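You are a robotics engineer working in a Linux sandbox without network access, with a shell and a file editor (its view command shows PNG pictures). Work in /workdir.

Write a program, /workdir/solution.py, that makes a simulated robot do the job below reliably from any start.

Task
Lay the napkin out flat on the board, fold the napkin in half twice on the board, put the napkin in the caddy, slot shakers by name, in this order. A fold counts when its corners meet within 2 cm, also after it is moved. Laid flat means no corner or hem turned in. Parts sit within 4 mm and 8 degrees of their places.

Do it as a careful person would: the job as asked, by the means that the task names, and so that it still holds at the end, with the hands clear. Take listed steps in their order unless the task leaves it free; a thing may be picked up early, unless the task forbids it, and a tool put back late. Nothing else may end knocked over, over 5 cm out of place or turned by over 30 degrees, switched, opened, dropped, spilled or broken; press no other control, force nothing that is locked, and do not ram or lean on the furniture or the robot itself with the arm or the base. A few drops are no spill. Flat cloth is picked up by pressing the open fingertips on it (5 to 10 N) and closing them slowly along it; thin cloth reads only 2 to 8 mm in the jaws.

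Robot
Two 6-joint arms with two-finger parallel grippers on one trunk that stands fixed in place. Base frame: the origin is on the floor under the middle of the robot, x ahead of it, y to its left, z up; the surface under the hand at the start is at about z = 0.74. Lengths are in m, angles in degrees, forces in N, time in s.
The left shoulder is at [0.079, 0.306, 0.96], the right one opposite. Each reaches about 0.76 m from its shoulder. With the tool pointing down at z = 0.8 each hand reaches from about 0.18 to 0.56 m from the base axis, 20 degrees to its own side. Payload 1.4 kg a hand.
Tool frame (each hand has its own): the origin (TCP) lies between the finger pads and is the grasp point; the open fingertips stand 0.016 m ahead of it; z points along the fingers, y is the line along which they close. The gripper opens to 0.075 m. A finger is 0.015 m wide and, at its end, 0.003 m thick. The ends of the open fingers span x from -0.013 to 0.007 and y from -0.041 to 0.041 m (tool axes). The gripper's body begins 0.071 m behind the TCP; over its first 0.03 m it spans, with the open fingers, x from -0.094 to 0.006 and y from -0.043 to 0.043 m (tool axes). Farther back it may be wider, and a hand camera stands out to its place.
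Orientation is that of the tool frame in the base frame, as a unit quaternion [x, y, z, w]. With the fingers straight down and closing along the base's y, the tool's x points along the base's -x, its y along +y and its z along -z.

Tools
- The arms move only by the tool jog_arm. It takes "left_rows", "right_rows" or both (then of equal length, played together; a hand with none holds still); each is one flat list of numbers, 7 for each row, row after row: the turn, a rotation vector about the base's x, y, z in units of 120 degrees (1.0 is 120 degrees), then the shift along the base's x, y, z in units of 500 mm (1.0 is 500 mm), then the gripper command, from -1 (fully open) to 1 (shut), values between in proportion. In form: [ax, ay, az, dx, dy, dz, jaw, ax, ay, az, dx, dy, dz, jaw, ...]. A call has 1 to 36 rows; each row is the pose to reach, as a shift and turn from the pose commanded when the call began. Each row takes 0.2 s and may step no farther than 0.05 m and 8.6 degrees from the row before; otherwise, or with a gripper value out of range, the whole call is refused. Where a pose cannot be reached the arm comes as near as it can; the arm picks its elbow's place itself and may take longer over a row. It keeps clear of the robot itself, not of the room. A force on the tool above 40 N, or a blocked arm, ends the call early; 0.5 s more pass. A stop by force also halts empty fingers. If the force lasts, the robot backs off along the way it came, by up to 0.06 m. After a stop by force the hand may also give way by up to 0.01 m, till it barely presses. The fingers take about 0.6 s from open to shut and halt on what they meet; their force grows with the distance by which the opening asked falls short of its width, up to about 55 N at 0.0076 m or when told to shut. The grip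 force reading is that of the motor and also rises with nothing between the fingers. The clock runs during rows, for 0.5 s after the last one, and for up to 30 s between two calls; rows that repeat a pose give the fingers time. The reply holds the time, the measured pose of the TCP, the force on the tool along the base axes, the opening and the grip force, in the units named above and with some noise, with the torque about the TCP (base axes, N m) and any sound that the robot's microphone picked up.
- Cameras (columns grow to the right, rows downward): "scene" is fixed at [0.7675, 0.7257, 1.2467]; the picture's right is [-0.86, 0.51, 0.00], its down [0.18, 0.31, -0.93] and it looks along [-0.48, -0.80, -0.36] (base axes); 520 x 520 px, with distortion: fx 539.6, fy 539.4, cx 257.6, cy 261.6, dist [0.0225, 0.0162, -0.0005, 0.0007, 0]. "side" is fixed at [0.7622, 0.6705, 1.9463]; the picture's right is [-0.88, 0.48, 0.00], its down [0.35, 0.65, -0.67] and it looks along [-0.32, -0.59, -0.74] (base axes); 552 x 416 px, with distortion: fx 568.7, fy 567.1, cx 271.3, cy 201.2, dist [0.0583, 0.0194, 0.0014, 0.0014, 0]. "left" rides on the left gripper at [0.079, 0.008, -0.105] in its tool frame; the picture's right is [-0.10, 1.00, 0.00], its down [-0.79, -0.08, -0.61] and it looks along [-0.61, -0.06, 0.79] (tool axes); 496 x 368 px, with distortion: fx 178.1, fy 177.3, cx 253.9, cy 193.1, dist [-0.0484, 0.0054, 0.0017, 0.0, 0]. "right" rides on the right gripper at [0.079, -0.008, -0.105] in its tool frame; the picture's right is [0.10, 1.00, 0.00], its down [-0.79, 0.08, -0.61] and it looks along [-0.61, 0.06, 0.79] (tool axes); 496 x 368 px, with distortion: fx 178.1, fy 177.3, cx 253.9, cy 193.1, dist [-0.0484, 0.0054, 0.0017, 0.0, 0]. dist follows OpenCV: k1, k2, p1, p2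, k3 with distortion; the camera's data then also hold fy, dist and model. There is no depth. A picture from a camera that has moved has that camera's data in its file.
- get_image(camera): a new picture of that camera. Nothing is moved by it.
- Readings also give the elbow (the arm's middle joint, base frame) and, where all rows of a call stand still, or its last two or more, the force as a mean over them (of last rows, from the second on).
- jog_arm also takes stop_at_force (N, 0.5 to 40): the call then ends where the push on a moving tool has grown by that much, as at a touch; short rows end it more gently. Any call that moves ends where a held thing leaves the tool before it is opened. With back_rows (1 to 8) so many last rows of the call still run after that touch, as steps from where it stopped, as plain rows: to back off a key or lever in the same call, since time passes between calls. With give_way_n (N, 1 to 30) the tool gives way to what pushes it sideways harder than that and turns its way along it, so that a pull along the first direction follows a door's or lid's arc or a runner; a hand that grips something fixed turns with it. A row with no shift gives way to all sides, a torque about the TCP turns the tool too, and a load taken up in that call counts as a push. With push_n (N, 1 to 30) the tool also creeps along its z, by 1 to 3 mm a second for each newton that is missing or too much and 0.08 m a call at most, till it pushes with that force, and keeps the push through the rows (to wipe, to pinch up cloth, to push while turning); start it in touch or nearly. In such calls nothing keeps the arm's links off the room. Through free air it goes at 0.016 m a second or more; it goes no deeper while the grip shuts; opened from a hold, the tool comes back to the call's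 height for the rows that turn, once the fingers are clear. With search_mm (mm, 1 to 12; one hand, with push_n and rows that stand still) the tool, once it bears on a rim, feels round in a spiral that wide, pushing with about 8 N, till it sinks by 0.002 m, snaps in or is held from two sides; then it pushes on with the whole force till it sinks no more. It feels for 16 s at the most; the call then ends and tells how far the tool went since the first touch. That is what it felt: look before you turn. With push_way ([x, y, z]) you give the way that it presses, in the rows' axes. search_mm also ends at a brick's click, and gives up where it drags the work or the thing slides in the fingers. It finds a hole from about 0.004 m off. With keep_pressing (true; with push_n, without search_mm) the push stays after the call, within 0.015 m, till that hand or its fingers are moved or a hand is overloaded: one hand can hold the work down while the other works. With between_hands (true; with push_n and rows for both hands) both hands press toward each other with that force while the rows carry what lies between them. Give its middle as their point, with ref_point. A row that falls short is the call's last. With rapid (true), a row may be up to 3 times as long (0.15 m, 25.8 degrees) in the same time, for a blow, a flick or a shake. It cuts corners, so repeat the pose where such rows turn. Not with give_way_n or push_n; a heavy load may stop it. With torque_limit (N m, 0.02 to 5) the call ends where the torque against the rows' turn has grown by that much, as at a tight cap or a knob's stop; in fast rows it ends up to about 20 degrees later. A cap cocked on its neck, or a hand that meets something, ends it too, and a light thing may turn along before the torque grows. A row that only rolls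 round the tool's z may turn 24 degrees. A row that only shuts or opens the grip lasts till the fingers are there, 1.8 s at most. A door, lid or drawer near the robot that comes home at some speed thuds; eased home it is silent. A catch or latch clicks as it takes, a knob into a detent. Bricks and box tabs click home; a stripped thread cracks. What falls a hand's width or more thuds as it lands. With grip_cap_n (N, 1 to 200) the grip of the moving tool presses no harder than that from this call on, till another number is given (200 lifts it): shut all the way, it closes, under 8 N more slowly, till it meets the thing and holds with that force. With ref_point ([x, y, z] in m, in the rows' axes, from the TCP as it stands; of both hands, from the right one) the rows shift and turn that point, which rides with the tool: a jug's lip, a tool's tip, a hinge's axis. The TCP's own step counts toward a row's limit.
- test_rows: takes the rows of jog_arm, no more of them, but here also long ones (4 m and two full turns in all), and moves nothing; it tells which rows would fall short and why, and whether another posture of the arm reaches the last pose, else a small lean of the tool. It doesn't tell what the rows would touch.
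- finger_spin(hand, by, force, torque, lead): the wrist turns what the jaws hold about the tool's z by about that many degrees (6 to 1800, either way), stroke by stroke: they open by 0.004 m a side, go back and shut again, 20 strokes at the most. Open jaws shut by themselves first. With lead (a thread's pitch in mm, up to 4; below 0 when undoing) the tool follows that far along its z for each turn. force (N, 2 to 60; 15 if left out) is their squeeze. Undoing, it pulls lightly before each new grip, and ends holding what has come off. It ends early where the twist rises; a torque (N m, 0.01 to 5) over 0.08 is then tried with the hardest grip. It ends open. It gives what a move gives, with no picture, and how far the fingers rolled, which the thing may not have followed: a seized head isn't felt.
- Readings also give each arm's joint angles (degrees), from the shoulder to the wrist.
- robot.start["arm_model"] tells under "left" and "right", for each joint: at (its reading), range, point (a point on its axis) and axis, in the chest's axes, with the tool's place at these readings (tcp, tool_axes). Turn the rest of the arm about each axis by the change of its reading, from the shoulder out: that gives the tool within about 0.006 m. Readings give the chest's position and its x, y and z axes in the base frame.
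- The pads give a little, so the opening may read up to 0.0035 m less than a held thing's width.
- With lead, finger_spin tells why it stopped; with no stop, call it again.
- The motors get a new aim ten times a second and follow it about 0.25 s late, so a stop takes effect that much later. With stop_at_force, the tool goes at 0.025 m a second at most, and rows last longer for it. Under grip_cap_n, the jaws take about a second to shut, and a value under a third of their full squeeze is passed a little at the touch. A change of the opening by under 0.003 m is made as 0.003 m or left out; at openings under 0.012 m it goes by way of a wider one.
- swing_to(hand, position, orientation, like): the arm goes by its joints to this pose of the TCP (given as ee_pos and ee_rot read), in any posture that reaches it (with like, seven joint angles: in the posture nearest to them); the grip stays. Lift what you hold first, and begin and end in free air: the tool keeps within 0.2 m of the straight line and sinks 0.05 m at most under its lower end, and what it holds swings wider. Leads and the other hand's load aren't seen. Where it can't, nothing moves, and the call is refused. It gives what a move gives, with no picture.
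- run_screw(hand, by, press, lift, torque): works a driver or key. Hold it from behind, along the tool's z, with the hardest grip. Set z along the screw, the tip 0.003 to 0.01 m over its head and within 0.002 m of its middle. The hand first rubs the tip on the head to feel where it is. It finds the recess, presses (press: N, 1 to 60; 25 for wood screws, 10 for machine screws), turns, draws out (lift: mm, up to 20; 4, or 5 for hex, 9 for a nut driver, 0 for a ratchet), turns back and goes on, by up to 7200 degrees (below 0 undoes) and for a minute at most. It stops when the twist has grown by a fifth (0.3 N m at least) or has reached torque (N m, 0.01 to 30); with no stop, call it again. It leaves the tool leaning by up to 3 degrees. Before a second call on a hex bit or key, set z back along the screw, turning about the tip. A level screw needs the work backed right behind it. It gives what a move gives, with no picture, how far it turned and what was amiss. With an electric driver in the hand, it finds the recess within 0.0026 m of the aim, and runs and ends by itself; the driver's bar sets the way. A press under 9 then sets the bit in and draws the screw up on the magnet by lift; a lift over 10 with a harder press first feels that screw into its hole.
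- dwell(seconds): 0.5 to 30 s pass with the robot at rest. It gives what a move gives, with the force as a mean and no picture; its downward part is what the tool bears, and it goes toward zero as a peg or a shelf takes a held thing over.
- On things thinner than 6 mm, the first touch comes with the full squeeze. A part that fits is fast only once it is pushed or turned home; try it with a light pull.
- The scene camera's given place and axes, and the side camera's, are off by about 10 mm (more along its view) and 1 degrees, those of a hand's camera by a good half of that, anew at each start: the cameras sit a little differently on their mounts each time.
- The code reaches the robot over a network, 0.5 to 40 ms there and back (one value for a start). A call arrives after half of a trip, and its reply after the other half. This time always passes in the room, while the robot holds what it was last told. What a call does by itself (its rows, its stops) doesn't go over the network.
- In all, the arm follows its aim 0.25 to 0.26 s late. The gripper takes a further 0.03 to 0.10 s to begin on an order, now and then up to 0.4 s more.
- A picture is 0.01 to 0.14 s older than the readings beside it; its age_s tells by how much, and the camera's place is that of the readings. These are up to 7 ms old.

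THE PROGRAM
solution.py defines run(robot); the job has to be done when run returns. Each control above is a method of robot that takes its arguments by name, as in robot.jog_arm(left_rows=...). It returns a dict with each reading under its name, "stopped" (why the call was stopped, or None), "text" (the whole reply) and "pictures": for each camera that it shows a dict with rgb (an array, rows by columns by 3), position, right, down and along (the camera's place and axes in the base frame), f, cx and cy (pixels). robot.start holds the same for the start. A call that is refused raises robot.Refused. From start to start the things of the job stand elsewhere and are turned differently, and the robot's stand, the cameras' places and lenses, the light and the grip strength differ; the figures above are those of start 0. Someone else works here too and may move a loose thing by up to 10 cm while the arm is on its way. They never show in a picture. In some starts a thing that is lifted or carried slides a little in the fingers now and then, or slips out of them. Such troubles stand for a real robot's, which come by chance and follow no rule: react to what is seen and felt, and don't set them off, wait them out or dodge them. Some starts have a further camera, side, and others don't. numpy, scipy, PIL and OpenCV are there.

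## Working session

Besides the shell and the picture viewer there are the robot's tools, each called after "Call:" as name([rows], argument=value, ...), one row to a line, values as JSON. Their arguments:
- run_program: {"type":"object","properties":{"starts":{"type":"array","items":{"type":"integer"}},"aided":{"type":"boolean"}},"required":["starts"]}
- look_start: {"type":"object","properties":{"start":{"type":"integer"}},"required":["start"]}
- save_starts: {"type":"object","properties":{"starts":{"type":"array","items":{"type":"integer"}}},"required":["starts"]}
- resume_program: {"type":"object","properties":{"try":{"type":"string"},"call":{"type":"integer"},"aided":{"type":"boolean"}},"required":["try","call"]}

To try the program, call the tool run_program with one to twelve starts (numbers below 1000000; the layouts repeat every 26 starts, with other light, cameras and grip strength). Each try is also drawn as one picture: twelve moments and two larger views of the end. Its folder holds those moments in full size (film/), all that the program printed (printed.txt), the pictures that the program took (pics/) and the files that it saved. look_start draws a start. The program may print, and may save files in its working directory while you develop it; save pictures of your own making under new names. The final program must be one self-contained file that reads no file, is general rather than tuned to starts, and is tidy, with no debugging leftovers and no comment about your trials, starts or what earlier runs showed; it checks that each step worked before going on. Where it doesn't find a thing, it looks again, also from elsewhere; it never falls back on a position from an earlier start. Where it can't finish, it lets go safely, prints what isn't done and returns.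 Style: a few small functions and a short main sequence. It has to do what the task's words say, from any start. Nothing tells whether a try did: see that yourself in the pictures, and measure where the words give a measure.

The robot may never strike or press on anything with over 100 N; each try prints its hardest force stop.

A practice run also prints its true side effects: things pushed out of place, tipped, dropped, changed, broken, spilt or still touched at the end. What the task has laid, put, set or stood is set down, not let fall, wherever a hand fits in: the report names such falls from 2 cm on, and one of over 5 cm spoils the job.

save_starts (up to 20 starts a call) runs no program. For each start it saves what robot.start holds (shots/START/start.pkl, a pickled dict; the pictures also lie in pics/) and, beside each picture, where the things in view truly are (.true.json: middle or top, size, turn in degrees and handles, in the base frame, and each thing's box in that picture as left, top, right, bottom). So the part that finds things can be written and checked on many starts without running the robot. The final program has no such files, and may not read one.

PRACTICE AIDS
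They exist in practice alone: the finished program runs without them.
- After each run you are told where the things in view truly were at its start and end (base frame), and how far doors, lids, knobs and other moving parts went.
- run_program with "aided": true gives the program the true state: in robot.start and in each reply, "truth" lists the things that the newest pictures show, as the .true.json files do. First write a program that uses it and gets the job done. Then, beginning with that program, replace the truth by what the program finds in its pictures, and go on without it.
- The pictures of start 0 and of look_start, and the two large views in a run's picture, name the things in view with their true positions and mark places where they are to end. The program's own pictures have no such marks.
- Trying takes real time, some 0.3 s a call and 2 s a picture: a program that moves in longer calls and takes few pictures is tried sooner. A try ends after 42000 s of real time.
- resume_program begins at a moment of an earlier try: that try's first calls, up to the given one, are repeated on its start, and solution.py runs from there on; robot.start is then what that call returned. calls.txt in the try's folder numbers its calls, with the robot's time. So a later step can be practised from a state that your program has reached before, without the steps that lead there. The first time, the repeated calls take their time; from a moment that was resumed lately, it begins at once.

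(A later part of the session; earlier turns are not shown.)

```bash
cd /workdir; cat parts/62_folds.py parts/90_main.py
```

```text
# ---------------------------------------------------------------- folding

HEM_X = 0.255                                      # a hem nearer to the robot than this is hard to pinch
# The way of the held hem, ahead and up from where it is to end: the cloth hangs free, then its lower half is laid down.
HANGING = np.array([-0.09, 0, 0.335])
LANDING = np.array([[-0.065, 0, 0.3], [0.005, 0, 0.255], [0.07, 0, 0.195], [0.145, 0, 0.125]])
TURNED_BACK = np.array([0.1, 0, 0.1])
LOWERING = np.array([[0.125, 0, 0.138], [0.07, 0, 0.082], [0.038, 0, 0.058]])
LAYING = np.array([[0.015, 0, 0.03], [0, 0, 0.012]])
STAGGER = 0.009                                    # the second fold brings the upper layer of the turned end out by this much
PIN_LEAN = np.radians(5)                           # of a hand that smooths a corner out, onto its inner finger
STRIP, SQUARE = (NAPKIN_SIDE / 2, NAPKIN_SIDE), (NAPKIN_SIDE / 2, NAPKIN_SIDE / 2)
TRAIL = 0.137                                      # a sliding cloth swings round a point this far behind the fingertips
SWUNG = -65                                        # where the closed corner is to point, for the way to the caddy
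FLIP_HEIGHT = 0.115
FLIP_SPAN = 0.138                                  # between the fingertips that hold an end of the doubled napkin
PIN_AIM = (0.014, -0.017)                          # where the near fingertips come down, from the corner below them
FLIP_REACH = 0.66                                  # how far from its base a leaning hand can still hold a corner


def push_away(rig, napkin):
    """Slides the flat napkin till both hands have room at its near hem, clear of the shakers; returns it as it lies."""
    for _ in range(3):
        short = HEM_X - napkin.corners[1:3, 0].min()
        if short < 0.01:
            break
        step = np.array([short + 0.01, board_top(rig)[1, 3] + 0.142 - napkin.corners[1, 1], 0])
        start = onto_board(rig, napkin.side_middle(3) - 0.07 * AHEAD, short + 0.03)
        stroke(rig, start, start + step)
        napkin = see_napkin(rig)
    return napkin


def hem_frame(left, right):
    """The frame at the middle of a near hem, from its corners."""
    return pose((left + right) / 2, yawed(heading_of(left - right) - 90))


def grips_at(rig, frame, tips):
    """The hands as they are turned now, in the axes of this frame, with their fingertips at these points of it."""
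    turns = {hand: frame[:3, :3].T @ rig.tool(hand)[:3, :3] for hand in tips}
    return {hand: pose(tips[hand] - R @ TIP, R) for hand, R in turns.items()}


def paths_through(stations):
    """The hands' paths through stations, each a frame and the two hands' poses in it."""
    return {hand: [frame @ grips[hand] for frame, grips in stations] for hand in HANDS}


def move_hem(rig, stations, speed, taut=None):
    if rig.go(paths_through(stations), speed, taut) or not holds_cloth(rig, HANDS):
        raise Unfinished("the napkin was lost while it was being folded")


def lower_half(rig, hands):
    """That part of the held napkin which lies on the board."""
    below = napkin_on_board(rig, [rig.look(hand) for hand in hands])
    if below is None:
        raise Unfinished("the lower half of the napkin is not to be seen")
    return below


def lower_hem(rig):
    below = lower_half(rig, HANDS)
    return hem_frame(below.farthest(direction(135)), below.farthest(direction(-135)))


def drape(rig, grips, side):
    """Lets the held napkin hang and lays its lower half well on the board; returns the frame of that half's hem."""
    middle = board_top(rig)[:3, 3]
    wished = at_height([max(middle[0] - 0.145, 0.325), middle[1] + 0.009 * side - 0.005], BOARD_Z)
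    place, way_up = wished + [0.02, 0.012, 0], []
    for _ in range(3):
        move_hem(rig, [(pose(place + step), grips) for step in (*way_up, HANGING, *LANDING, TURNED_BACK)], 0.1, LEFT)
        hem = lower_hem(rig)
        astray = hem[:3, 3] - wished
        log("astray", mm(astray))
        if abs(astray[1]) < 0.025 and hem[0, 3] > middle[0] - 0.175:
            break
        place, way_up = place - astray * [0.4, 0.8, 0], [np.array([0.08, 0, 0.17]), np.array([0.01, 0, 0.26])]
    return hem


def lay_hem(rig, hem, grips, pinches, side):
    """Lays the held hem on the one below. The left hand smooths its corner out and pins it while the right draws the hem straight."""
    turned = HANDS[side > 0]
    grips = {**grips, "left": leaned(grips["left"], PIN_LEAN * np.cross(direction(135), UP))}
    grips[turned] = shifted(grips[turned], STAGGER * AHEAD)
    stretch = np.linalg.norm(apply(grips["left"], TIP) - apply(grips["right"], TIP)) - np.linalg.norm(rig.tip("left") - rig.tip("right")); log("slack1", round(stretch * 1000))
    eased = {hand: shifted(T, -side_of(hand) * max(stretch, 0) / 2 * LEFT) for hand, T in grips.items()}
    move_hem(rig, [(hem @ pose(step), eased) for step in LOWERING], 0.07, LEFT)
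    hem = lower_hem(rig)
    move_hem(rig, [(hem @ pose(step), eased) for step in LAYING], 0.06)
    rig.settle({hand: hem @ pose(LAYING[-1]) @ T for hand, T in eased.items()}, 0.002, tries=1); probe("placed")
    smooth_down(rig, {"left": pinches["left"]})
    corner = lower_half(rig, ["right"]).farthest(hem[:3, :3] @ direction(-135))
    moved = corner - apply(hem, -NAPKIN_SIDE / 2 * LEFT); log("moved", mm(moved))
    rig.settle({"right": shifted(hem, moved * (np.linalg.norm(moved) < 0.02)) @ pose(LAYING[-1]) @ grips["right"]}, 0.002, tries=2); probe("straight")


def first_fold(rig, napkin, side, depth, least_gap):
    """Lifts the flat napkin by its near corners and lays it down doubled; returns whether it stayed in the hands."""
    left, right = napkin.corners[1:3]
    hem = hem_frame(left, right)
    # The weave gives differently at the two corners: the left is pushed in along its diagonal, the right pleated.
    pinches = {"left": hem_pinch(left, hem[:3, :3] @ direction(135), depth, 45, 0),
               "right": pleat(right, hem[:3, :3] @ direction(45), 45, 0.012, 0.045)}
    try:
        if not pick_up(rig, pinches) or min(map(rig.gap, HANDS)) < least_gap:
            return False
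        grips = grips_at(rig, hem, {"left": [0.003 + 0.66 * depth, 0.159 - 0.7 * depth, 0], "right": [0.0045, -0.15, 0]})
        move_hem(rig, [(hem @ pose([0.04, 0, 0.17]), grips)], 0.1)
        lay_hem(rig, drape(rig, grips, side), grips, pinches, side)
    except Unfinished as trouble:
        log("TROUBLE", trouble); probe("lost")
        return False
    finally:
        let_go(rig, pinches)
    return True


def fold_once(rig, side):
    """Lays the napkin flat and folds it in half, open toward the robot; returns it as it lies."""
    for attempt, depth in enumerate((0.027, 0.028, 0.029, 0.031, 0.027, 0.034)):
        if first_fold(rig, push_away(rig, lay_flat(rig)), side, depth, 0.00135 if attempt < 2 else 0):
            TAG[0] = "strip"
            strip = see_napkin(rig, STRIP); result(rig, "strip")
            if strip.misfit(*STRIP) < 2:
                return strip
    raise Unfinished("the napkin is not folded in half")


class Flip:
    """Turning one end of the doubled napkin over onto the other like a page; `side` is 1 to the left, -1 to the right."""

    def __init__(self, rig, strip, side):
        self.rig, self.side, self.pinches = rig, side, {}
        self.near, self.far = HANDS[::self.side]
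        self.corners = strip.corners[[1, 0] if self.side < 0 else [2, 3]]
        self.yaw = hem_frame(strip.corners[:2].mean(0), strip.corners[2:].mean(0))[:3, :3]

    def step(self, ahead, along, up):
        return np.array([ahead, self.side * along, up])

    def near_grip(self, turned, lean, toward=25):
        """The near hand about its fingertips; it turns so that the held corner ends up pointing outward."""
        upright = tool_pose(np.zeros(3), self.side * (90 * turned - 45))
        return leaned(upright, np.radians(lean) * np.cross(direction(-self.side * toward), UP))

    def move(self, steps, far_tip, speed, taut=None):
        """Takes the held end through steps of (frame, share of the near hand's turn, of the far one's)."""
        for lean in (32, 39, 46):
            stations = [(frame, {self.near: self.near_grip(near_turned, lean),
                                 self.far: tool_pose(far_tip, self.side * (45 - 75 * far_turned))})
                        for frame, near_turned, far_turned in steps]
            if self.rig.have_room(paths_through(stations), taut):
                break
            log("no room at", lean)
        move_hem(self.rig, stations, speed, taut)

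    def take_open_corner(self, depth):
        """Pinches the open corner and lifts it a little; returns whether both layers came along."""
        rig, hand, outward = self.rig, self.near, self.yaw @ unit(self.step(-1, -1, 0))
        self.pinches[hand] = hem_pinch(self.corners[0], outward, depth, -45 * self.side, 0.002)
        if not pick_up(rig, self.pinches, 0.012):
            return False
        low, spot = rig.tool(hand), at_height(rig.tip(hand), BOARD_Z); probe("heldA")
        raised = {hand: shifted(low, spot + 0.05 * UP - 0.03 * outward - rig.tip(hand))}
        rig.go(raised, 0.08); TAG[0] = "peek"
        rig.settle(raised, 0.01, tries=2)
        seen = napkin_on_board(rig, [rig.look(hand)])
        both = seen is not None and (seen.farthest(outward) - spot) @ outward < -0.006; both = peeked(rig, hand, seen, spot, outward, both)
        rig.go({hand: pose(spot + 0.012 * UP, self.yaw) @ self.near_grip(0, 32) if both else low}, 0.1)
        return both and holds_cloth(rig, [hand])

    def take_closed_corner(self):
        """Takes the other corner of that end; returns whether it is held."""
        rig, hand, outward = self.rig, self.far, self.yaw @ unit(self.step(1, -1, 0))
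        for depth in (0.027, 0.031, 0.035):
            rig.travel({hand: shifted(hem_pinch(self.corners[1], outward, depth, 45 * self.side).pose(rig, hand), 0.07 * UP)})
            seen = napkin_on_board(rig, [rig.look(hand)])
            if seen and np.linalg.norm(seen.farthest(outward) - self.corners[1]) < 0.045:
                self.corners[1] = seen.farthest(outward)
            pinch = {hand: hem_pinch(self.corners[1], outward, depth, 45 * self.side, 0.002)}
            if pick_up(rig, pinch, 0.012):
                self.pinches.update(pinch)
                return True
            let_go(rig, pinch)
        return False

    def pull(self, start):
        """How far the cloth has to be drawn back for the far hand to reach the end of the flip."""
        def fits(pull):
            fold = apply(start, pull + self.step(-0.055, 0.07, 0))
            return not pull.any() or fold[0] > 0.255 and all_on_board(self.rig, [fold], 0.005)

        def overreach(pull):
            end = apply(start, pull + self.step(FLIP_SPAN, 0.215, 0))
            return max(self.rig.distance(self.far, end) - FLIP_REACH, 0) + 0.1 * np.linalg.norm(pull)

        pulls = (self.step(-x, -y, 0) for x in np.arange(0, 0.061, 0.01) for y in np.arange(0, 0.121, 0.01))
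        return min(filter(fits, pulls), key=overreach)

    def lift(self):
        """Lifts the held end, with the hem between the hands taut, till it has just tipped toward the other end."""
        start = pose(at_height(self.rig.tip(self.near), BOARD_Z), self.yaw)
        lead, pull = self.side * apply(np.linalg.inv(start), self.rig.tip(self.far))[1], self.pull(start); log("span", mm(apply(np.linalg.inv(start), self.rig.tip(self.far))), "pull", mm(pull))
        steps = [(0.035 * UP, 0, 0), (0.075 * UP, 0.45, 0), (pull + FLIP_HEIGHT * UP, 1, 0), (pull + self.step(0, 0.06, FLIP_HEIGHT), 1, 0.3)]
        self.move([(start @ pose(step), *turned) for step, *turned in steps],
                  self.step(FLIP_SPAN, np.clip(lead - 0.012, -0.03, 0), 0.005), 0.1)

    def lower_end(self):
        """The frame at the open corner of the end that lies on the board."""
        below = lower_half(self.rig, [self.near])
        corner, closed = (below.farthest(self.yaw @ self.step(x, 1, 0)) for x in (-1, 1))
        hem = below.outline[np.abs(np.linalg.norm(below.outline - corner, axis=1) - 0.06) < 0.04]
        hem = hem[np.abs((hem - corner) @ unit(closed - corner)) < 0.02]
        yaws = [heading_of(closed - corner)] + ([heading_of(fit_line(hem)) + 90] if len(hem) > 30 else []); log("end yaws", np.round(wrap(np.array(yaws), 180)))
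        return pose(corner, yawed(np.clip(np.mean(wrap(np.array(yaws), 180)), -20, 20)))

    def aim(self, end, short, height):
        """The frame of the near fingertips, this short of their place over the lower end and this high."""
        return end @ pose(self.step(PIN_AIM[0] - 0.003, PIN_AIM[1] + 0.003 - short, height))

    def seen_again(self, end):
        """The frame of the lower end, moved to where its corner is now."""
        corner = lower_half(self.rig, [self.near]).farthest(end[:3, :3] @ self.step(-1, 1, 0)); log("lower", mm(end[:3, 3] - board_top(self.rig)[:3, 3]), mm(corner - end[:3, 3]))
        return pose(corner, end[:3, :3]) if np.linalg.norm(corner - end[:3, 3]) < 0.04 else end

    def lay_over(self):
        """Carries the held end over to the other one; returns the frame of that."""
        end, far_tip = self.lower_end(), FLIP_SPAN * AHEAD
        steps = ((0.1, FLIP_HEIGHT, 0.7), (0.07, 0.097, 1), (0.04, 0.065, 1))
        self.move([(self.aim(end, short, height), 1, turned) for short, height, turned in steps], far_tip, 0.1, end[:3, 0]); probe("mid")
        end = self.seen_again(end)
        self.move([(self.aim(end, *step), 1, 1) for step in ((0.015, 0.04), (0, 0.022))], far_tip, 0.07, end[:3, 0]); probe("low")
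        return end

    def free_closed_corner(self):
        """The far hand brushes its corner out and leaves."""
        rig, hand = self.rig, self.far
        rig.grip({hand: 0.03}, rows=4)
        height = BOARD_Z + 0.015 * (1 + abs(rig.tool(hand)[2, 1]))
        rig.go({hand: shifted(rig.tool(hand), self.step(0.01, 0.02, height - rig.tip(hand)[2]))}, 0.08)
        for ahead in (0, 0.03):
            if not rig.go({hand: [shifted(rig.tool(hand), self.step(*step)) for step in ((ahead, 0, 0.045), (ahead + 0.02, -0.13, 0.11))]}):
                break

    def set_open_corner(self, end):
        """The near hand pins its corner on the one below and smooths it out."""
        rig, hand, end = self.rig, self.near, self.seen_again(end); probe("freeE")
        pinch = hem_pinch(end[:3, 3], end[:3, :3] @ unit(self.step(-1, 1, 0)), 0.027, 45 * self.side, -0.039 * PIN_LEAN)
        T = pinch.pose(rig, hand)
        down = rig.eased(hand, shifted(T, apply(end, self.step(*PIN_AIM, 0.014)) - apply(T, TIP)))
        rig.go({hand: down}, 0.05)
        rig.settle({hand: down}, tries=2); probe("downA"); snap2("downA", hand)
        smooth_down(rig, {hand: pinch})


def second_fold(rig, strip, side, depth):
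    """Folds the doubled napkin over; returns whether it stayed in the hands."""
    flip = Flip(rig, strip, side)
    if not all_on_board(rig, flip.corners, 0.015):
        step = max((onto_board(rig, corner, 0.032) - corner for corner in flip.corners), key=np.linalg.norm)
        start = strip.middle + unit(step) * [0.045, 0.09, 0]
        stroke(rig, start, start + step); log("slid", mm(step))
        return False
    try:
        if not flip.take_open_corner(depth) or not flip.take_closed_corner():
            return False
        probe("heldE")
        flip.lift(); probe("top2"); snap2("top2", flip.near)
        end = flip.lay_over()
        flip.free_closed_corner()
        flip.set_open_corner(end)
    except Unfinished as trouble:
        log("TROUBLE", trouble); probe("lost")
        return False
    finally:
        let_go(rig, flip.pinches)
    return True


def fold_again(rig, strip, side):
    """Folds the doubled napkin in half once more; returns it as it lies."""
    for depth in (0.03, 0.033, 0.03, 0.036, 0.033, 0.04):
        shape = SQUARE if second_fold(rig, strip, side, depth) else STRIP; TAG[0] = "square" if shape == SQUARE else "again"
        strip = see_napkin(rig, shape); result(rig, TAG[0])
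        if strip.misfit(*SQUARE) < 1.5:
            return strip
        if strip.misfit(*STRIP) > 2:
            break
    raise Unfinished("the napkin is not folded twice")


# ---------------------------------------------------------------- putting the napkin away

def in_compartment(rig, points, margin):
    local = apply(np.linalg.inv(compartment(rig)), points)
    return (np.abs(local[..., :2]) < COMPARTMENT_SIZE / 2 - margin).all()


def swing_round(rig, napkin, closed):
    """Slides the folded napkin by its closed corner away from the caddy's rim and round; returns where that corner went."""
    start = napkin.farthest(direction(closed)) - 0.028 * direction(closed)
    pivot = start - TRAIL * direction(closed)
    end = pivot + TRAIL * direction(SWUNG)
    pivot = pivot + max((onto_board(rig, end, 0.06) - end)[1], 0) * (LEFT + 0.5 * AHEAD)
    arc = [onto_board(rig, pivot + TRAIL * direction(heading), 0.03) for heading in np.linspace(closed, SWUNG, 8)]
    return stroke(rig, start, arc, turning=SWUNG - closed)


def draw_into_caddy(rig, napkin, closed):
    """Takes the folded napkin by its closed corner and draws it low over the rim into the caddy."""
    inside, outward = compartment(rig), direction(closed)
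    corner = napkin.farthest(outward)
    hand = min(HANDS, key=lambda hand: max(rig.distance(hand, corner), rig.distance(hand, inside[:3, 3])))
    pinches = {hand: hem_pinch(corner, outward, 0.04, 0, 0.002)}
    try:
        if pick_up(rig, pinches, 0.022):
            probe("heldC")
            tip = rig.tip(hand)
            way = direction(heading_of(inside[:3, 3] - tip))
            end, R = inside[:3, 3] + 0.083 * way, yawed(wrap(heading_of(way) - closed)) @ rig.tool(hand)[:3, :3]
            path = [at_height(tip + share * (end - tip), z) for share, z in ((0.15, 0.795), (0.8, 0.795), (1, 0.762))]
            rig.go({hand: [pose(point - R @ TIP, R) for point in path]}, 0.07); probe("carried")
            rig.grip({hand: 0.026}, rows=4)
    finally:
        let_go(rig, pinches)


def put_in_caddy(rig, napkin, side):
    """Brings the folded napkin into the caddy with its closed corner ahead, which keeps its layers together."""
    closed = napkin.yaw - 45 * side
    for _ in range(7):
        closed += wrap(napkin.yaw + 45 - closed, 90); log("closed", round(closed), "truly", closed_truly(rig))
        corner = napkin.farthest(direction(closed))
        spot, inside = corner - 0.028 * direction(closed), at_height(compartment(rig)[:3, 3], BOARD_Z)
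        if in_compartment(rig, spot, 0.02) or in_compartment(rig, napkin.middle, 0.03):
            start = napkin.middle if in_compartment(rig, napkin.middle, 0.03) else spot
            stroke(rig, start, inside + 0.9 * (start - napkin.middle))
        elif closed > -28:
            end = swing_round(rig, napkin, closed); TAG[0] = "swivelled"
            napkin = see_napkin(rig); result(rig, "swivelled")
            closed = heading_of(end - napkin.middle)
            continue
        elif not all_on_board(rig, [corner], 0.016):
            stroke(rig, napkin.middle, napkin.middle + onto_board(rig, corner, 0.03) - corner)
            napkin = see_napkin(rig)
            continue
        else:
            draw_into_caddy(rig, napkin, closed)
        napkin = see_napkin_at_caddy(rig); result(rig, "caddy")
        if in_compartment(rig, napkin.outline, -0.012):
            return
    raise Unfinished("the napkin is not in the caddy")


# ---------------------------------------------------------------- the job

def clear_hands(rig):
    """Opens the hands and takes them away from everything."""
    rig.grip(dict.fromkeys(HANDS, 0.045), rows=3)
    rig.busy.clear()
    rig.travel({})


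def run(robot):
    rig = Rig(robot)
    steps = ["lay the napkin flat and fold it", "fold it again", "put it in the caddy", "slot the shakers"]
    try:
        survey(rig)
        side = 1 if board_top(rig)[1, 3] > 0.02 else -1
        strip = fold_once(rig, side)
        steps.pop(0)
        napkin = fold_again(rig, strip, side)
        steps.pop(0)
        put_in_caddy(rig, napkin, side)
        steps.pop(0)
        slot_shakers(rig)
    except (Unfinished, robot.Refused) as trouble:
        print(f"Stopped because {trouble}. Not done: {'; '.join(steps)}.")
    clear_hands(rig)
```

```bash
cd /workdir; diff parts_old122/62_folds.py parts/62_folds.py; diff parts_old122/60_cloth.py parts/60_cloth.py; cat dev/debug.py; cat exp/r8.py exp/r7.py exp/wrap.py; cat exp/base.py | head -120
```

```text
10,13c10,13
< LOWERING = np.array([[[0.07, 0, 0.082], [0.038, 0, 0.058]], [[0.015, 0, 0.03], [0, 0, 0.012]]])
< # Where the fingertips end beside the hem's middle, by the side of the second fold, which shifts the layers of its end.
< HEM_AIMS = {-1: {"left": [0.009, -0.002, 0], "right": [-0.003, -0.002, 0]},
<             1: {"left": [0.002, 0.002, 0], "right": [0.006, 0.002, 0]}}
---
> LOWERING = np.array([[0.125, 0, 0.138], [0.07, 0, 0.082], [0.038, 0, 0.058]])
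> LAYING = np.array([[0.015, 0, 0.03], [0, 0, 0.012]])
> STAGGER = 0.009                                    # the second fold brings the upper layer of the turned end out by this much
> PIN_LEAN = np.radians(5)                           # of a hand that smooths a corner out, onto its inner finger
19c19
< FLIP_AIM = (0.011, -0.012)                         # where the near fingertips come down, from the corner below them
---
> PIN_AIM = (0.014, -0.017)                          # where the near fingertips come down, from the corner below them
70c70
< def drape(rig, grips):
---
> def drape(rig, grips, side):
73,74c73,74
<     wished = at_height([max(middle[0] - 0.129, 0.345), middle[1] + (0.012 if middle[1] < -0.15 else -0.008)], BOARD_Z)
<     place, way_up = wished.copy(), []
---
>     wished = at_height([max(middle[0] - 0.145, 0.325), middle[1] + 0.009 * side - 0.005], BOARD_Z)
>     place, way_up = wished + [0.02, 0.012, 0], []
78,80c78,80
<         astray = hem[1, 3] - wished[1]
<         log("astray", round(astray * 1000))
<         if abs(astray) < 0.025:
---
>         astray = hem[:3, 3] - wished
>         log("astray", mm(astray))
>         if abs(astray[1]) < 0.025 and hem[0, 3] > middle[0] - 0.175:
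82c82
<         place[1], way_up = place[1] - astray, [np.array([0.08, 0, 0.17]), np.array([0.01, 0, 0.26])]
---
>         place, way_up = place - astray * [0.4, 0.8, 0], [np.array([0.08, 0, 0.17]), np.array([0.01, 0, 0.26])]
86,91c86,100
< def eased_grips(rig, grips, side):
<     """The grips moved to their last places, and toward each other till the hem between them is no longer stretched."""
<     wished = np.linalg.norm(apply(grips["left"], TIP) - apply(grips["right"], TIP))
<     closer = max(wished - np.linalg.norm(rig.tip("left") - rig.tip("right")), 0); log("slack1", round(closer * 1000))
<     grips["left"] = leaned(grips["left"], np.radians(PIN_LEAN[0]) * np.cross(direction(135), UP))
<     return {hand: shifted(T, HEM_AIMS[side][hand] - side_of(hand) * closer / 2 * LEFT) for hand, T in grips.items()}
---
> def lay_hem(rig, hem, grips, pinches, side):
>     """Lays the held hem on the one below. The left hand smooths its corner out and pins it while the right draws the hem straight."""
>     turned = HANDS[side > 0]
>     grips = {**grips, "left": leaned(grips["left"], PIN_LEAN * np.cross(direction(135), UP))}
>     grips[turned] = shifted(grips[turned], STAGGER * AHEAD)
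>     stretch = np.linalg.norm(apply(grips["left"], TIP) - apply(grips["right"], TIP)) - np.linalg.norm(rig.tip("left") - rig.tip("right")); log("slack1", round(stretch * 1000))
>     eased = {hand: shifted(T, -side_of(hand) * max(stretch, 0) / 2 * LEFT) for hand, T in grips.items()}
>     move_hem(rig, [(hem @ pose(step), eased) for step in LOWERING], 0.07, LEFT)
>     hem = lower_hem(rig)
>     move_hem(rig, [(hem @ pose(step), eased) for step in LAYING], 0.06)
>     rig.settle({hand: hem @ pose(LAYING[-1]) @ T for hand, T in eased.items()}, 0.002, tries=1); probe("placed")
>     smooth_down(rig, {"left": pinches["left"]})
>     corner = lower_half(rig, ["right"]).farthest(hem[:3, :3] @ direction(-135))
>     moved = corner - apply(hem, -NAPKIN_SIDE / 2 * LEFT); log("moved", mm(moved))
>     rig.settle({"right": shifted(hem, moved * (np.linalg.norm(moved) < 0.02)) @ pose(LAYING[-1]) @ grips["right"]}, 0.002, tries=2); probe("straight")
104c113
<         grips = grips_at(rig, hem, {"left": [0.66 * depth, 0.161 - 0.7 * depth, 0], "right": [0.0045, -0.148, 0]})
---
>         grips = grips_at(rig, hem, {"left": [0.003 + 0.66 * depth, 0.159 - 0.7 * depth, 0], "right": [0.0045, -0.15, 0]})
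106,112c115
<         hem = drape(rig, grips)
<         grips = eased_grips(rig, grips, side)
<         move_hem(rig, [(hem @ pose(step), grips) for step in LOWERING[0]], 0.06, LEFT)
<         hem = lower_hem(rig)
<         move_hem(rig, [(hem @ pose(step), grips) for step in LOWERING[1]], 0.06)
<         rig.settle({hand: hem @ pose(LOWERING[1, 1]) @ T for hand, T in grips.items()}, 0.002, tries=1); probe("placed")
<         smooth_down(rig, pinches)
---
>         lay_hem(rig, drape(rig, grips, side), grips, pinches, side)
222c225
<         return end @ pose(self.step(FLIP_AIM[0], FLIP_AIM[1] - short, height))
---
>         return end @ pose(self.step(PIN_AIM[0] - 0.003, PIN_AIM[1] + 0.003 - short, height))
249,258d251
<         """The near hand lays its corner on the one below, opens leaning and draws back along its fingers."""
<         rig, hand = self.rig, self.near; probe("freeE")
<         if PIN_LEAN[1] is not None: return self.pin_open_corner(end)
<         down = rig.eased(hand, self.aim(self.seen_again(end), 0, 0.018) @ self.near_grip(1, 45, 45))
<         rig.go({hand: down}, 0.05)
<         rig.settle({hand: down}, tries=2); probe("downA"); snap2("downA", hand)
<         rig.grip({hand: 0.03}, rows=4); probe("opened")
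<         rig.go({hand: shifted(down, -0.05 * down[:3, 2])}, 0.08)
< 
<     def pin_open_corner(self, end):
260,264c253,256
<         rig, hand, end = self.rig, self.near, self.seen_again(end)
<         outward = end[:3, :3] @ unit(self.step(-1, 1, 0))
<         pinch = hem_pinch(end[:3, 3], outward, 0.027, 45 * self.side, -0.039 * np.radians(PIN_LEAN[1]))
<         T = pinch.pose(rig, hand); spot = apply(end, self.step(0.017, -0.015, 0.016))
<         down = rig.eased(hand, shifted(T, spot - apply(T, TIP)))
---
>         rig, hand, end = self.rig, self.near, self.seen_again(end); probe("freeE")
>         pinch = hem_pinch(end[:3, 3], end[:3, :3] @ unit(self.step(-1, 1, 0)), 0.027, 45 * self.side, -0.039 * PIN_LEAN)
>         T = pinch.pose(rig, hand)
>         down = rig.eased(hand, shifted(T, apply(end, self.step(*PIN_AIM, 0.014)) - apply(T, TIP)))
5c5
< SOFT_CORNERS = np.array([0, 0.02, 0, 0.012])       # the weave lets two opposite corners tuck under more easily
---
> SOFT_CORNER = np.array([0, 0.012, 0, 0])           # the weave lets the near left corner tuck under most easily
145,146c145,146
< def lies_flat(rig, napkin, play):
<     return napkin.is_flat(play) and all_on_board(rig, napkin.corners, 0.006)
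---
> def lies_flat(rig, napkin):
>     return napkin.is_flat() and all_on_board(rig, napkin.corners, 0.006)
155c155,156
<         missing = waiting * np.linalg.norm(np.maximum(NAPKIN_SIDE / 2 - local[:, :2], 0), axis=1)
---
>         astray = [0.01 * (not all_on_board(rig, [corner], 0.006)) for corner in napkin.corners]
>         missing = waiting * (np.linalg.norm(np.maximum(NAPKIN_SIDE / 2 - local[:, :2], 0), axis=1) + astray)
157c158
<         if missing[k] < (0.03 if lies_flat(rig, napkin, 0.016) else 0.009):
---
>         if missing[k] < (0.03 if lies_flat(rig, napkin) else 0.009):
183c184
<         if lies_flat(rig, napkin, 0.022):
---
>         if lies_flat(rig, napkin):
185,186c186,187
<         if napkin.area > 0.8 or attempt > 1:
<             k = np.argmax(napkin.flaws() + SOFT_CORNERS - 0.015 * (unrolled // 2))
---
>         if attempt > 1 or napkin.area > 0.8 and not napkin.is_flat():
>             k = np.argmax(napkin.flaws() + SOFT_CORNER - 0.015 * (unrolled // 2))


# ---- development only
import pickle, os, time, sys, traceback
np.set_printoptions(suppress=True, linewidth=200, precision=3)
class Spy:
    def __init__(s, robot):
        s.r, s.start, s.Refused, s.n = robot, robot.start, robot.Refused, 0
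        s.truth = robot.start.get("truth"); s.calls = []; s.t = 0; s.boards = [t for t in s.truth or [] if t["name"] == "board"]
    def __getattr__(s, name):
        def call(**kw):
            if s.t > CAP[0] or time.time() > WALL[0]: raise TimeoutError("cap")
            r = getattr(s.r, name)(**kw); s.n += 1; s.t = r.get("t", s.t)
            if r.get("truth"): s.truth = r["truth"]
            s.boards = s.boards or [t for t in s.truth or [] if t["name"] == "board"]
            if r.get("stopped"): log("STOPPED", r["stopped"])
            for k in r:
                if "out of reach" in k or "short" in k: log(k, r[k])
            s.calls.append((name, kw, {k: v for k, v in r.items() if k != "pictures"}))
            return r
        return call
SPY = [None]; CAP = [1500]; WALL = [time.time() + 1e5]
def log(*a):
    with open("log.txt", "a") as f: print("[%d %.0fs]" % (SPY[0].n, SPY[0].t), *a, file=f)
def truth(name, key="centre"):
    v = np.array([t[key] for t in SPY[0].truth if t["name"] == name and key in t][0])
    if RIG and key in ("centre", "top", "own_corners", "corners"):
        b = [t for t in SPY[0].boards if "yaw" in t][0]
        v = apply(RIG[0].world.frame("board") @ np.linalg.inv(pose([*b.get("top", b.get("centre"))[:2], TABLE_Z], turn(np.radians(b["yaw"] + 90) * UP))), v)
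    return v
RIG = []; LIGHT = [None]
def snap(tag, cams=("scene",)):
    for c in cams:
        if c in ("side",) and c not in SIDE: continue
        im = SPY[0].get_image(camera=c)["pictures"][c]["rgb"]
        cv2.imwrite("s%03d_%s_%s.png" % (SPY[0].n, tag, c), im[..., ::-1])
    t = [t for t in SPY[0].truth or [] if t["name"] == "napkin"]
    if t: log("snap", tag, t[0]["own_corners"], {k: v for k, v in t[0].items() if k not in ("own_corners", "corners", "name")})
SIDE = ["side"]
def keep(tag, obj):
    pickle.dump(obj.__dict__ if isinstance(obj, View) else obj, open("k%03d_%s.pkl" % (SPY[0].n, tag), "wb"))
def checkpoint(rig, **extra):
    pickle.dump(({k: v for k, v in rig.__dict__.items() if k not in ("robot", "world")}, rig.world.state, rig.world.covariance, dict(extra, start=LIGHT[0], boards=SPY[0].boards)), open("cp%03d.pkl" % SPY[0].n, "wb"))
    log("checkpoint")
def restore(robot, path, start):
    class R0: pass
    d, state, covariance, extra = pickle.load(open(path, "rb"))
    r0 = R0(); r0.start = extra.get("start") or pickle.load(open("/workdir/shots/%d/start.pkl" % start, "rb")); LIGHT[0] = dict(r0.start, pictures={})
    rig = Rig(r0); rig.world.state, rig.world.covariance = state, covariance
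    if extra.get("boards"): SPY[0].boards = extra["boards"]
    rig.__dict__.update(d); rig.robot = robot
    RIG[:] = [rig]
    if 'left_ee_pos' in robot.start: rig.reading = robot.start
    return rig, extra
def run(robot):
    SPY[0] = Spy(robot); LIGHT[0] = dict(robot.start, pictures={})
    try: experiment(SPY[0])
    except Exception: log(traceback.format_exc())
    finally: pickle.dump(SPY[0].calls, open("calls.pkl", "wb"))
def clock(): log("clock", time.strftime("%H:%M:%S"), round(time.process_time()))
def experiment(robot):
    log("V")
    CAP[0] = 340; WALL[0] = time.time() + 50 * 60; clock()
    rig = Rig(robot); survey(rig); RIG[:] = [rig]
    side = 1 if board_top(rig)[1, 3] > 0.02 else -1; log("side", side)
    n = fold_once(rig, side); clock(); CAP[0] = 400
    try: n = fold_again(rig, n, side)
    finally: clock()
def clock(): log("clock", time.strftime("%H:%M:%S"), round(time.process_time()))
VARIANTS = [dict(PIN_LEAN=(0, None)), dict(PIN_LEAN=(5, 5)), dict(PIN_LEAN=(0, 0)), dict(PIN_LEAN=(5, None))]
def experiment(robot):
    V = VARIANTS[ORDER.index(START) % 4]; log("V", V); globals().update(V)
    CAP[0] = 380; WALL[0] = time.time() + 55 * 60; clock()
    rig = Rig(robot); survey(rig); RIG[:] = [rig]
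    side = 1 if board_top(rig)[1, 3] > 0.055 else -1; log("side", side)
    n = fold_once(rig, side); clock(); CAP[0] = 520
    try: n = fold_again(rig, n, side)
    finally: clock()
    if spread(truth("napkin", "own_corners")) > 70: return
    TAG[0] = "carry"; put_in_caddy(rig, n, side)
    log("in caddy", mm(apply(np.linalg.inv(compartment(rig)), truth_now(rig)))); clock()
ORDER = [3276 + L for L in (0, 1, 2, 3, 6, 7, 11, 9, 14, 19, 13, 22)]
AID = [True]
def note(rig, tag, views, napkin=None, point=None):
    C = None
    line = ""
    if SPY[0].truth:
        C = truth("napkin", "own_corners"); B = board_top(rig)[:3, 3]
        err = [int(1000 * np.linalg.norm((C - p)[:, :2], axis=1).min()) for p in napkin.corners] if napkin else None
        line = "z%s open %.2f err %s" % (((C - B)[:, 2] * 1000).round().astype(int), truth("napkin", "lies_open"), np.array(err))
    if napkin: log("@" + tag[:6], line, "A%.2f" % napkin.area, (napkin.sides() * 1000).astype(int), "a%s" % napkin.angles().astype(int))
    pickle.dump(dict(views=[dict(v.__dict__, rgb=v.rgb.astype(np.float16), free=v.free.astype(np.uint8)) for v in views], state=rig.world.state, C=C, open=truth("napkin", "lies_open") if C is not None else 0), open("k%03d_%s.pkl" % (SPY[0].n, tag), "wb"))
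    z = BOARD_Z if point is None else point[2]
    g = Grid(board_top(rig)[:3, 3] if point is None else point, (0.44, 0.44) if point is None else (0.3, 0.3), 0.001); P = [g.picture(v, z + 0.002) for v in views]
    w = [s * (1e-6 + np.exp(-np.linalg.norm(g.xy - v.place[:2] - [0.05, 0], axis=-1) / 0.01 + 20)) for (c, s), v in zip(P, views)]
    im = np.clip(sum(c * k[..., None] for (c, s), k in zip(P, w)) / (sum(w)[..., None] + 1e-12), 0, 255).astype(np.uint8)[..., ::-1].copy()
    for c in [] if C is None else C: cv2.circle(im, tuple(int(k) for k in g.cell(c)[::-1]), 4, (0, 255, 0), 1)
    for c in napkin.corners if napkin else []: cv2.circle(im, tuple(int(k) for k in g.cell(c)[::-1]), 2, (255, 255, 0), -1)
    cv2.imwrite("s%03d_%s.png" % (SPY[0].n, tag), im[::-1, ::-1]); checkpoint(rig)
TAG = ["start"]
_nob = napkin_on_board
def napkin_on_board(rig, views):
    n = _nob(rig, views); RIG[:] = [rig]; note(rig, TAG[0], views, n); return n
_pick_up = pick_up
ROCK = []
def rocked(rig, axes): ROCK.append([round(float(a @ rig.reading[h + "_torque"]) * 100) for h, a in axes.items()] + [round(rig.reading[h + "_contact_force"][2]) for h in axes])
def pick_up(rig, pinches, *a, **k):
    ROCK[:] = []; ok = _pick_up(rig, pinches, *a, **k); log("rock", np.array(ROCK).T.tolist())
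    log("pick", ok, [(h[0], "t%d" % round(np.degrees(np.arccos(-p.pose(rig, h)[2, 2]))), ((rig.tip(h) - p.middle - p.drift * p.bite)[:2] * 1000).round().astype(int).tolist(), rig.gap(h)) for h, p in pinches.items()])
    return ok
def tagged(name):
    f = globals()[name]
    def g(*a, **k):
        TAG[0] = name[:11]; return f(*a, **k)
    globals()[name] = g
for name in ("draw_corners_out", "unroll_corner", "first_fold", "push_away", "second_fold"): tagged(name)

def peeked(rig, hand, seen, spot, outward, both):
    snap2("peek", hand); C = truth("napkin", "own_corners"); near = np.argsort(np.linalg.norm((C - spot)[:, :2], axis=1))[:2]
    really = (C[near, 2] - BOARD_Z).min() > 0.025
    log("peek", both, really, seen and round(1000 * (seen.farthest(outward) - spot) @ outward), mm(C[near] - rig.tip(hand)), rig.gap(hand)); return both
def closed_truly(rig):
    return round(heading_of(truth("napkin") - truth("napkin", "own_corners").mean(0)))
def mm(v): return (np.asarray(v) * 1000).round().astype(int).tolist()
def snap2(tag, cam="scene"):
    im = SPY[0].get_image(camera=cam)["pictures"][cam]
    if cam != "scene":
        return cv2.imwrite("s%03d_%s.png" % (SPY[0].n, tag), cv2.resize(im["rgb"][10:330, 94:414], (440, 440))[..., ::-1])
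    v = View(im); u = v.project(truth("napkin", "own_corners").mean(0) + 0.02 * UP).astype(int)
    a = np.pad(im["rgb"], ((120, 120), (120, 120), (0, 0)))[u[1]:u[1] + 240, u[0]:u[0] + 240]
    if a.size: cv2.imwrite("s%03d_%s.png" % (SPY[0].n, tag), cv2.resize(a, (440, 440))[..., ::-1])
def probe(tag):
    rig = RIG[0]; snap2("p" + tag); C = truth("napkin", "own_corners"); B = board_top(rig)[:3, 3]
    log("#" + tag, ((C - B) * 1000).round().astype(int).tolist(), "tips", [((rig.tip(h) - B) * 1000).round().astype(int).tolist() for h in HANDS], [rig.gap(h) for h in HANDS]); return C
def result(rig, tag):
    C = truth_now(rig); D = ((C - board_top(rig)[:3, 3]) * 1000).round().astype(int)
    order = min(([0, 1, 2, 3], [0, 3, 1, 2], [0, 2, 1, 3]), key=lambda o: np.linalg.norm(D[o[0]] - D[o[1]]) + np.linalg.norm(D[o[2]] - D[o[3]]))
    log("=" + tag, D.tolist(), "pairs", [(D[order[k]] - D[order[k + 1]]).tolist() for k in (0, 2)], "spread", spread(C), "open", truth("napkin", "lies_open"), "top", int(1000 * (truth("napkin", "top_z") - BOARD_Z)))

def shaker_truth(rig):
    SPY[0].get_image(camera="scene"); return {t["name"].split()[0]: t for t in SPY[0].truth if t["name"].endswith("shaker")}
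def in_caddy(p):
    c = [t for t in SPY[0].truth + SPY[0].start.get("truth", []) if t["name"] == "caddy"][0]; o = np.array(c["top"]) + [0.036, 0, -0.006] if "top" in c else np.array(c["centre"]) - [0, 0, 0.015]
    return np.array(p) - o
def held_truth():
    S = [t for t in SPY[0].truth if t["name"].endswith("shaker")]
    t = max(S, key=lambda t: t["centre"][2]) if HELD[0] is None else ([t for t in S if t["name"].startswith(HELD[0])] or [None])[0]
    return t and (t["name"][:3], (in_caddy(t["centre"]) * 1000).round().astype(int).tolist(), t["tilt"])
HELD = [None]
def aligned(rig, hand, miss):
    if SPY[0].truth: log("  miss", (miss * 1000).round(1), "true", held_truth(), "gap", rig.gap(hand))
def pressed(rig, hand, h):
    snap2("pressed", hand)
    if SPY[0].truth: log("  pressed %.1f" % (h * 1000), "true", held_truth(), "F", rig.reading[hand + "_contact_force"])
def taken(rig, hand, tilt, name):
    HELD[0] = name; log("taken", hand, tilt, name, hand and rig.gap(hand), hand and hand in rig.loads and (rig.loads[hand][8:].mean(0) * 1000).round(1)); checkpoint(rig)
_look = Rig.look
def look(self, hand, rough=False):
    v = _look(self, hand, rough)
    if any(n > 25 and f < 0.3 * n for f, n in v.edge_counts.values()): log("few edges", {k: (int(a), int(b)) for k, (a, b) in v.edge_counts.items()})
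    if TAG[0] == "shakers":
        pickle.dump(dict(view=dict(v.__dict__, rgb=v.rgb.astype(np.float16), free=v.free.astype(np.uint8)), state=self.world.state, hand=hand, truth=SPY[0].truth, load=self.loads.get(hand)), open("v%03d.pkl" % SPY[0].n, "wb"))
    return v
Rig.look = look
_cbp = cap_by_parallax
def cap_by_parallax(views, near):
    r = _cbp(views, near); log("  cap", None if r is None else ((r - near) * 1000).round(1), None if r is None else round(r[2], 3)); return r
def stage(rig, name, f, *a):
    try: return f(rig, *a)
    except Unfinished as e: log("UNFINISHED", name, e)
def saved_napkin(rig, run, call):
    import glob
    views = []
    for d in pickle.load(open(glob.glob("/workdir/runs/%s_start%d/k%03d_*.pkl" % (run, START, call))[0], "rb"))["views"]:
        v = View.__new__(View); v.__dict__.update(d, rgb=d["rgb"].astype(np.float32), free=d["free"].astype(np.float32)); views.append(v)
    return _nob(rig, views)
def at_call(robot, run, call):
    rig = restore(robot, "/workdir/runs/%s_start%d/cp%03d.pkl" % (run, START, call), START)[0]; log("clock", time.strftime("%H:%M:%S")); return rig
def relook(rig, hand):
    try: napkin_on_board(rig, [rig.look(hand)])
    except Exception as e: log("relook", e)
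X, Y = np.eye(3)[:2]
START = int(os.getcwd().split("start")[-1].split("_")[0]) if "start" in os.getcwd() else 0
def state(rig, tag, cams=()):
    for c in cams or ("scene",):
        im = SPY[0].get_image(camera=c)["pictures"][c]["rgb"]
        if cams: cv2.imwrite("s%03d_%s_%s.png" % (SPY[0].n, tag, c), im[..., ::-1])
    C = truth("napkin", "own_corners"); B = truth("board", "top")
    d = lambda i, j: int(round(1000 * np.linalg.norm(C[i] - C[j])))
    log("@" + tag, ((C - B) * 1000).round().astype(int).tolist(), "sides", [d(0, 1), d(1, 2), d(2, 3), d(3, 0)], "diag", [d(0, 2), d(1, 3)],
        "open", truth("napkin", "lies_open"), "top", int(1000 * (truth("napkin", "top_z") - BOARD_Z)))
    return C
def resumed(robot, run, k):
    import glob
    return restore(robot, sorted(glob.glob("/workdir/runs/%s_start%d/cp*.pkl" % (run, START)))[k], START)[0]
def variant():
    L = open("/workdir/tmp/queue.txt").read().split("\n"); open("/workdir/tmp/queue.txt", "w").write("\n".join(L[1:]))
    log("variant", L[0]); return eval("dict(" + L[0] + ")")
def spread(C):
    return int(1000 * max(np.linalg.norm(a - b) for a in C for b in C))

def truth_now(rig):
    SPY[0].get_image(camera="scene"); return truth("napkin", "own_corners")
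def pairs(rig, tag):
    """corners relative to the board, in the order far-left, near-left, near-right, far-right of the flat napkin"""
    C = truth_now(rig)[[1, 2, 3, 0]]; D = ((C - board_top(rig)[:3, 3]) * 1000).round().astype(int)
    log("#" + tag, D.tolist(), "L", (D[0] - D[1]).tolist(), "R", (D[3] - D[2]).tolist(), "spread", spread(C)); return C
```

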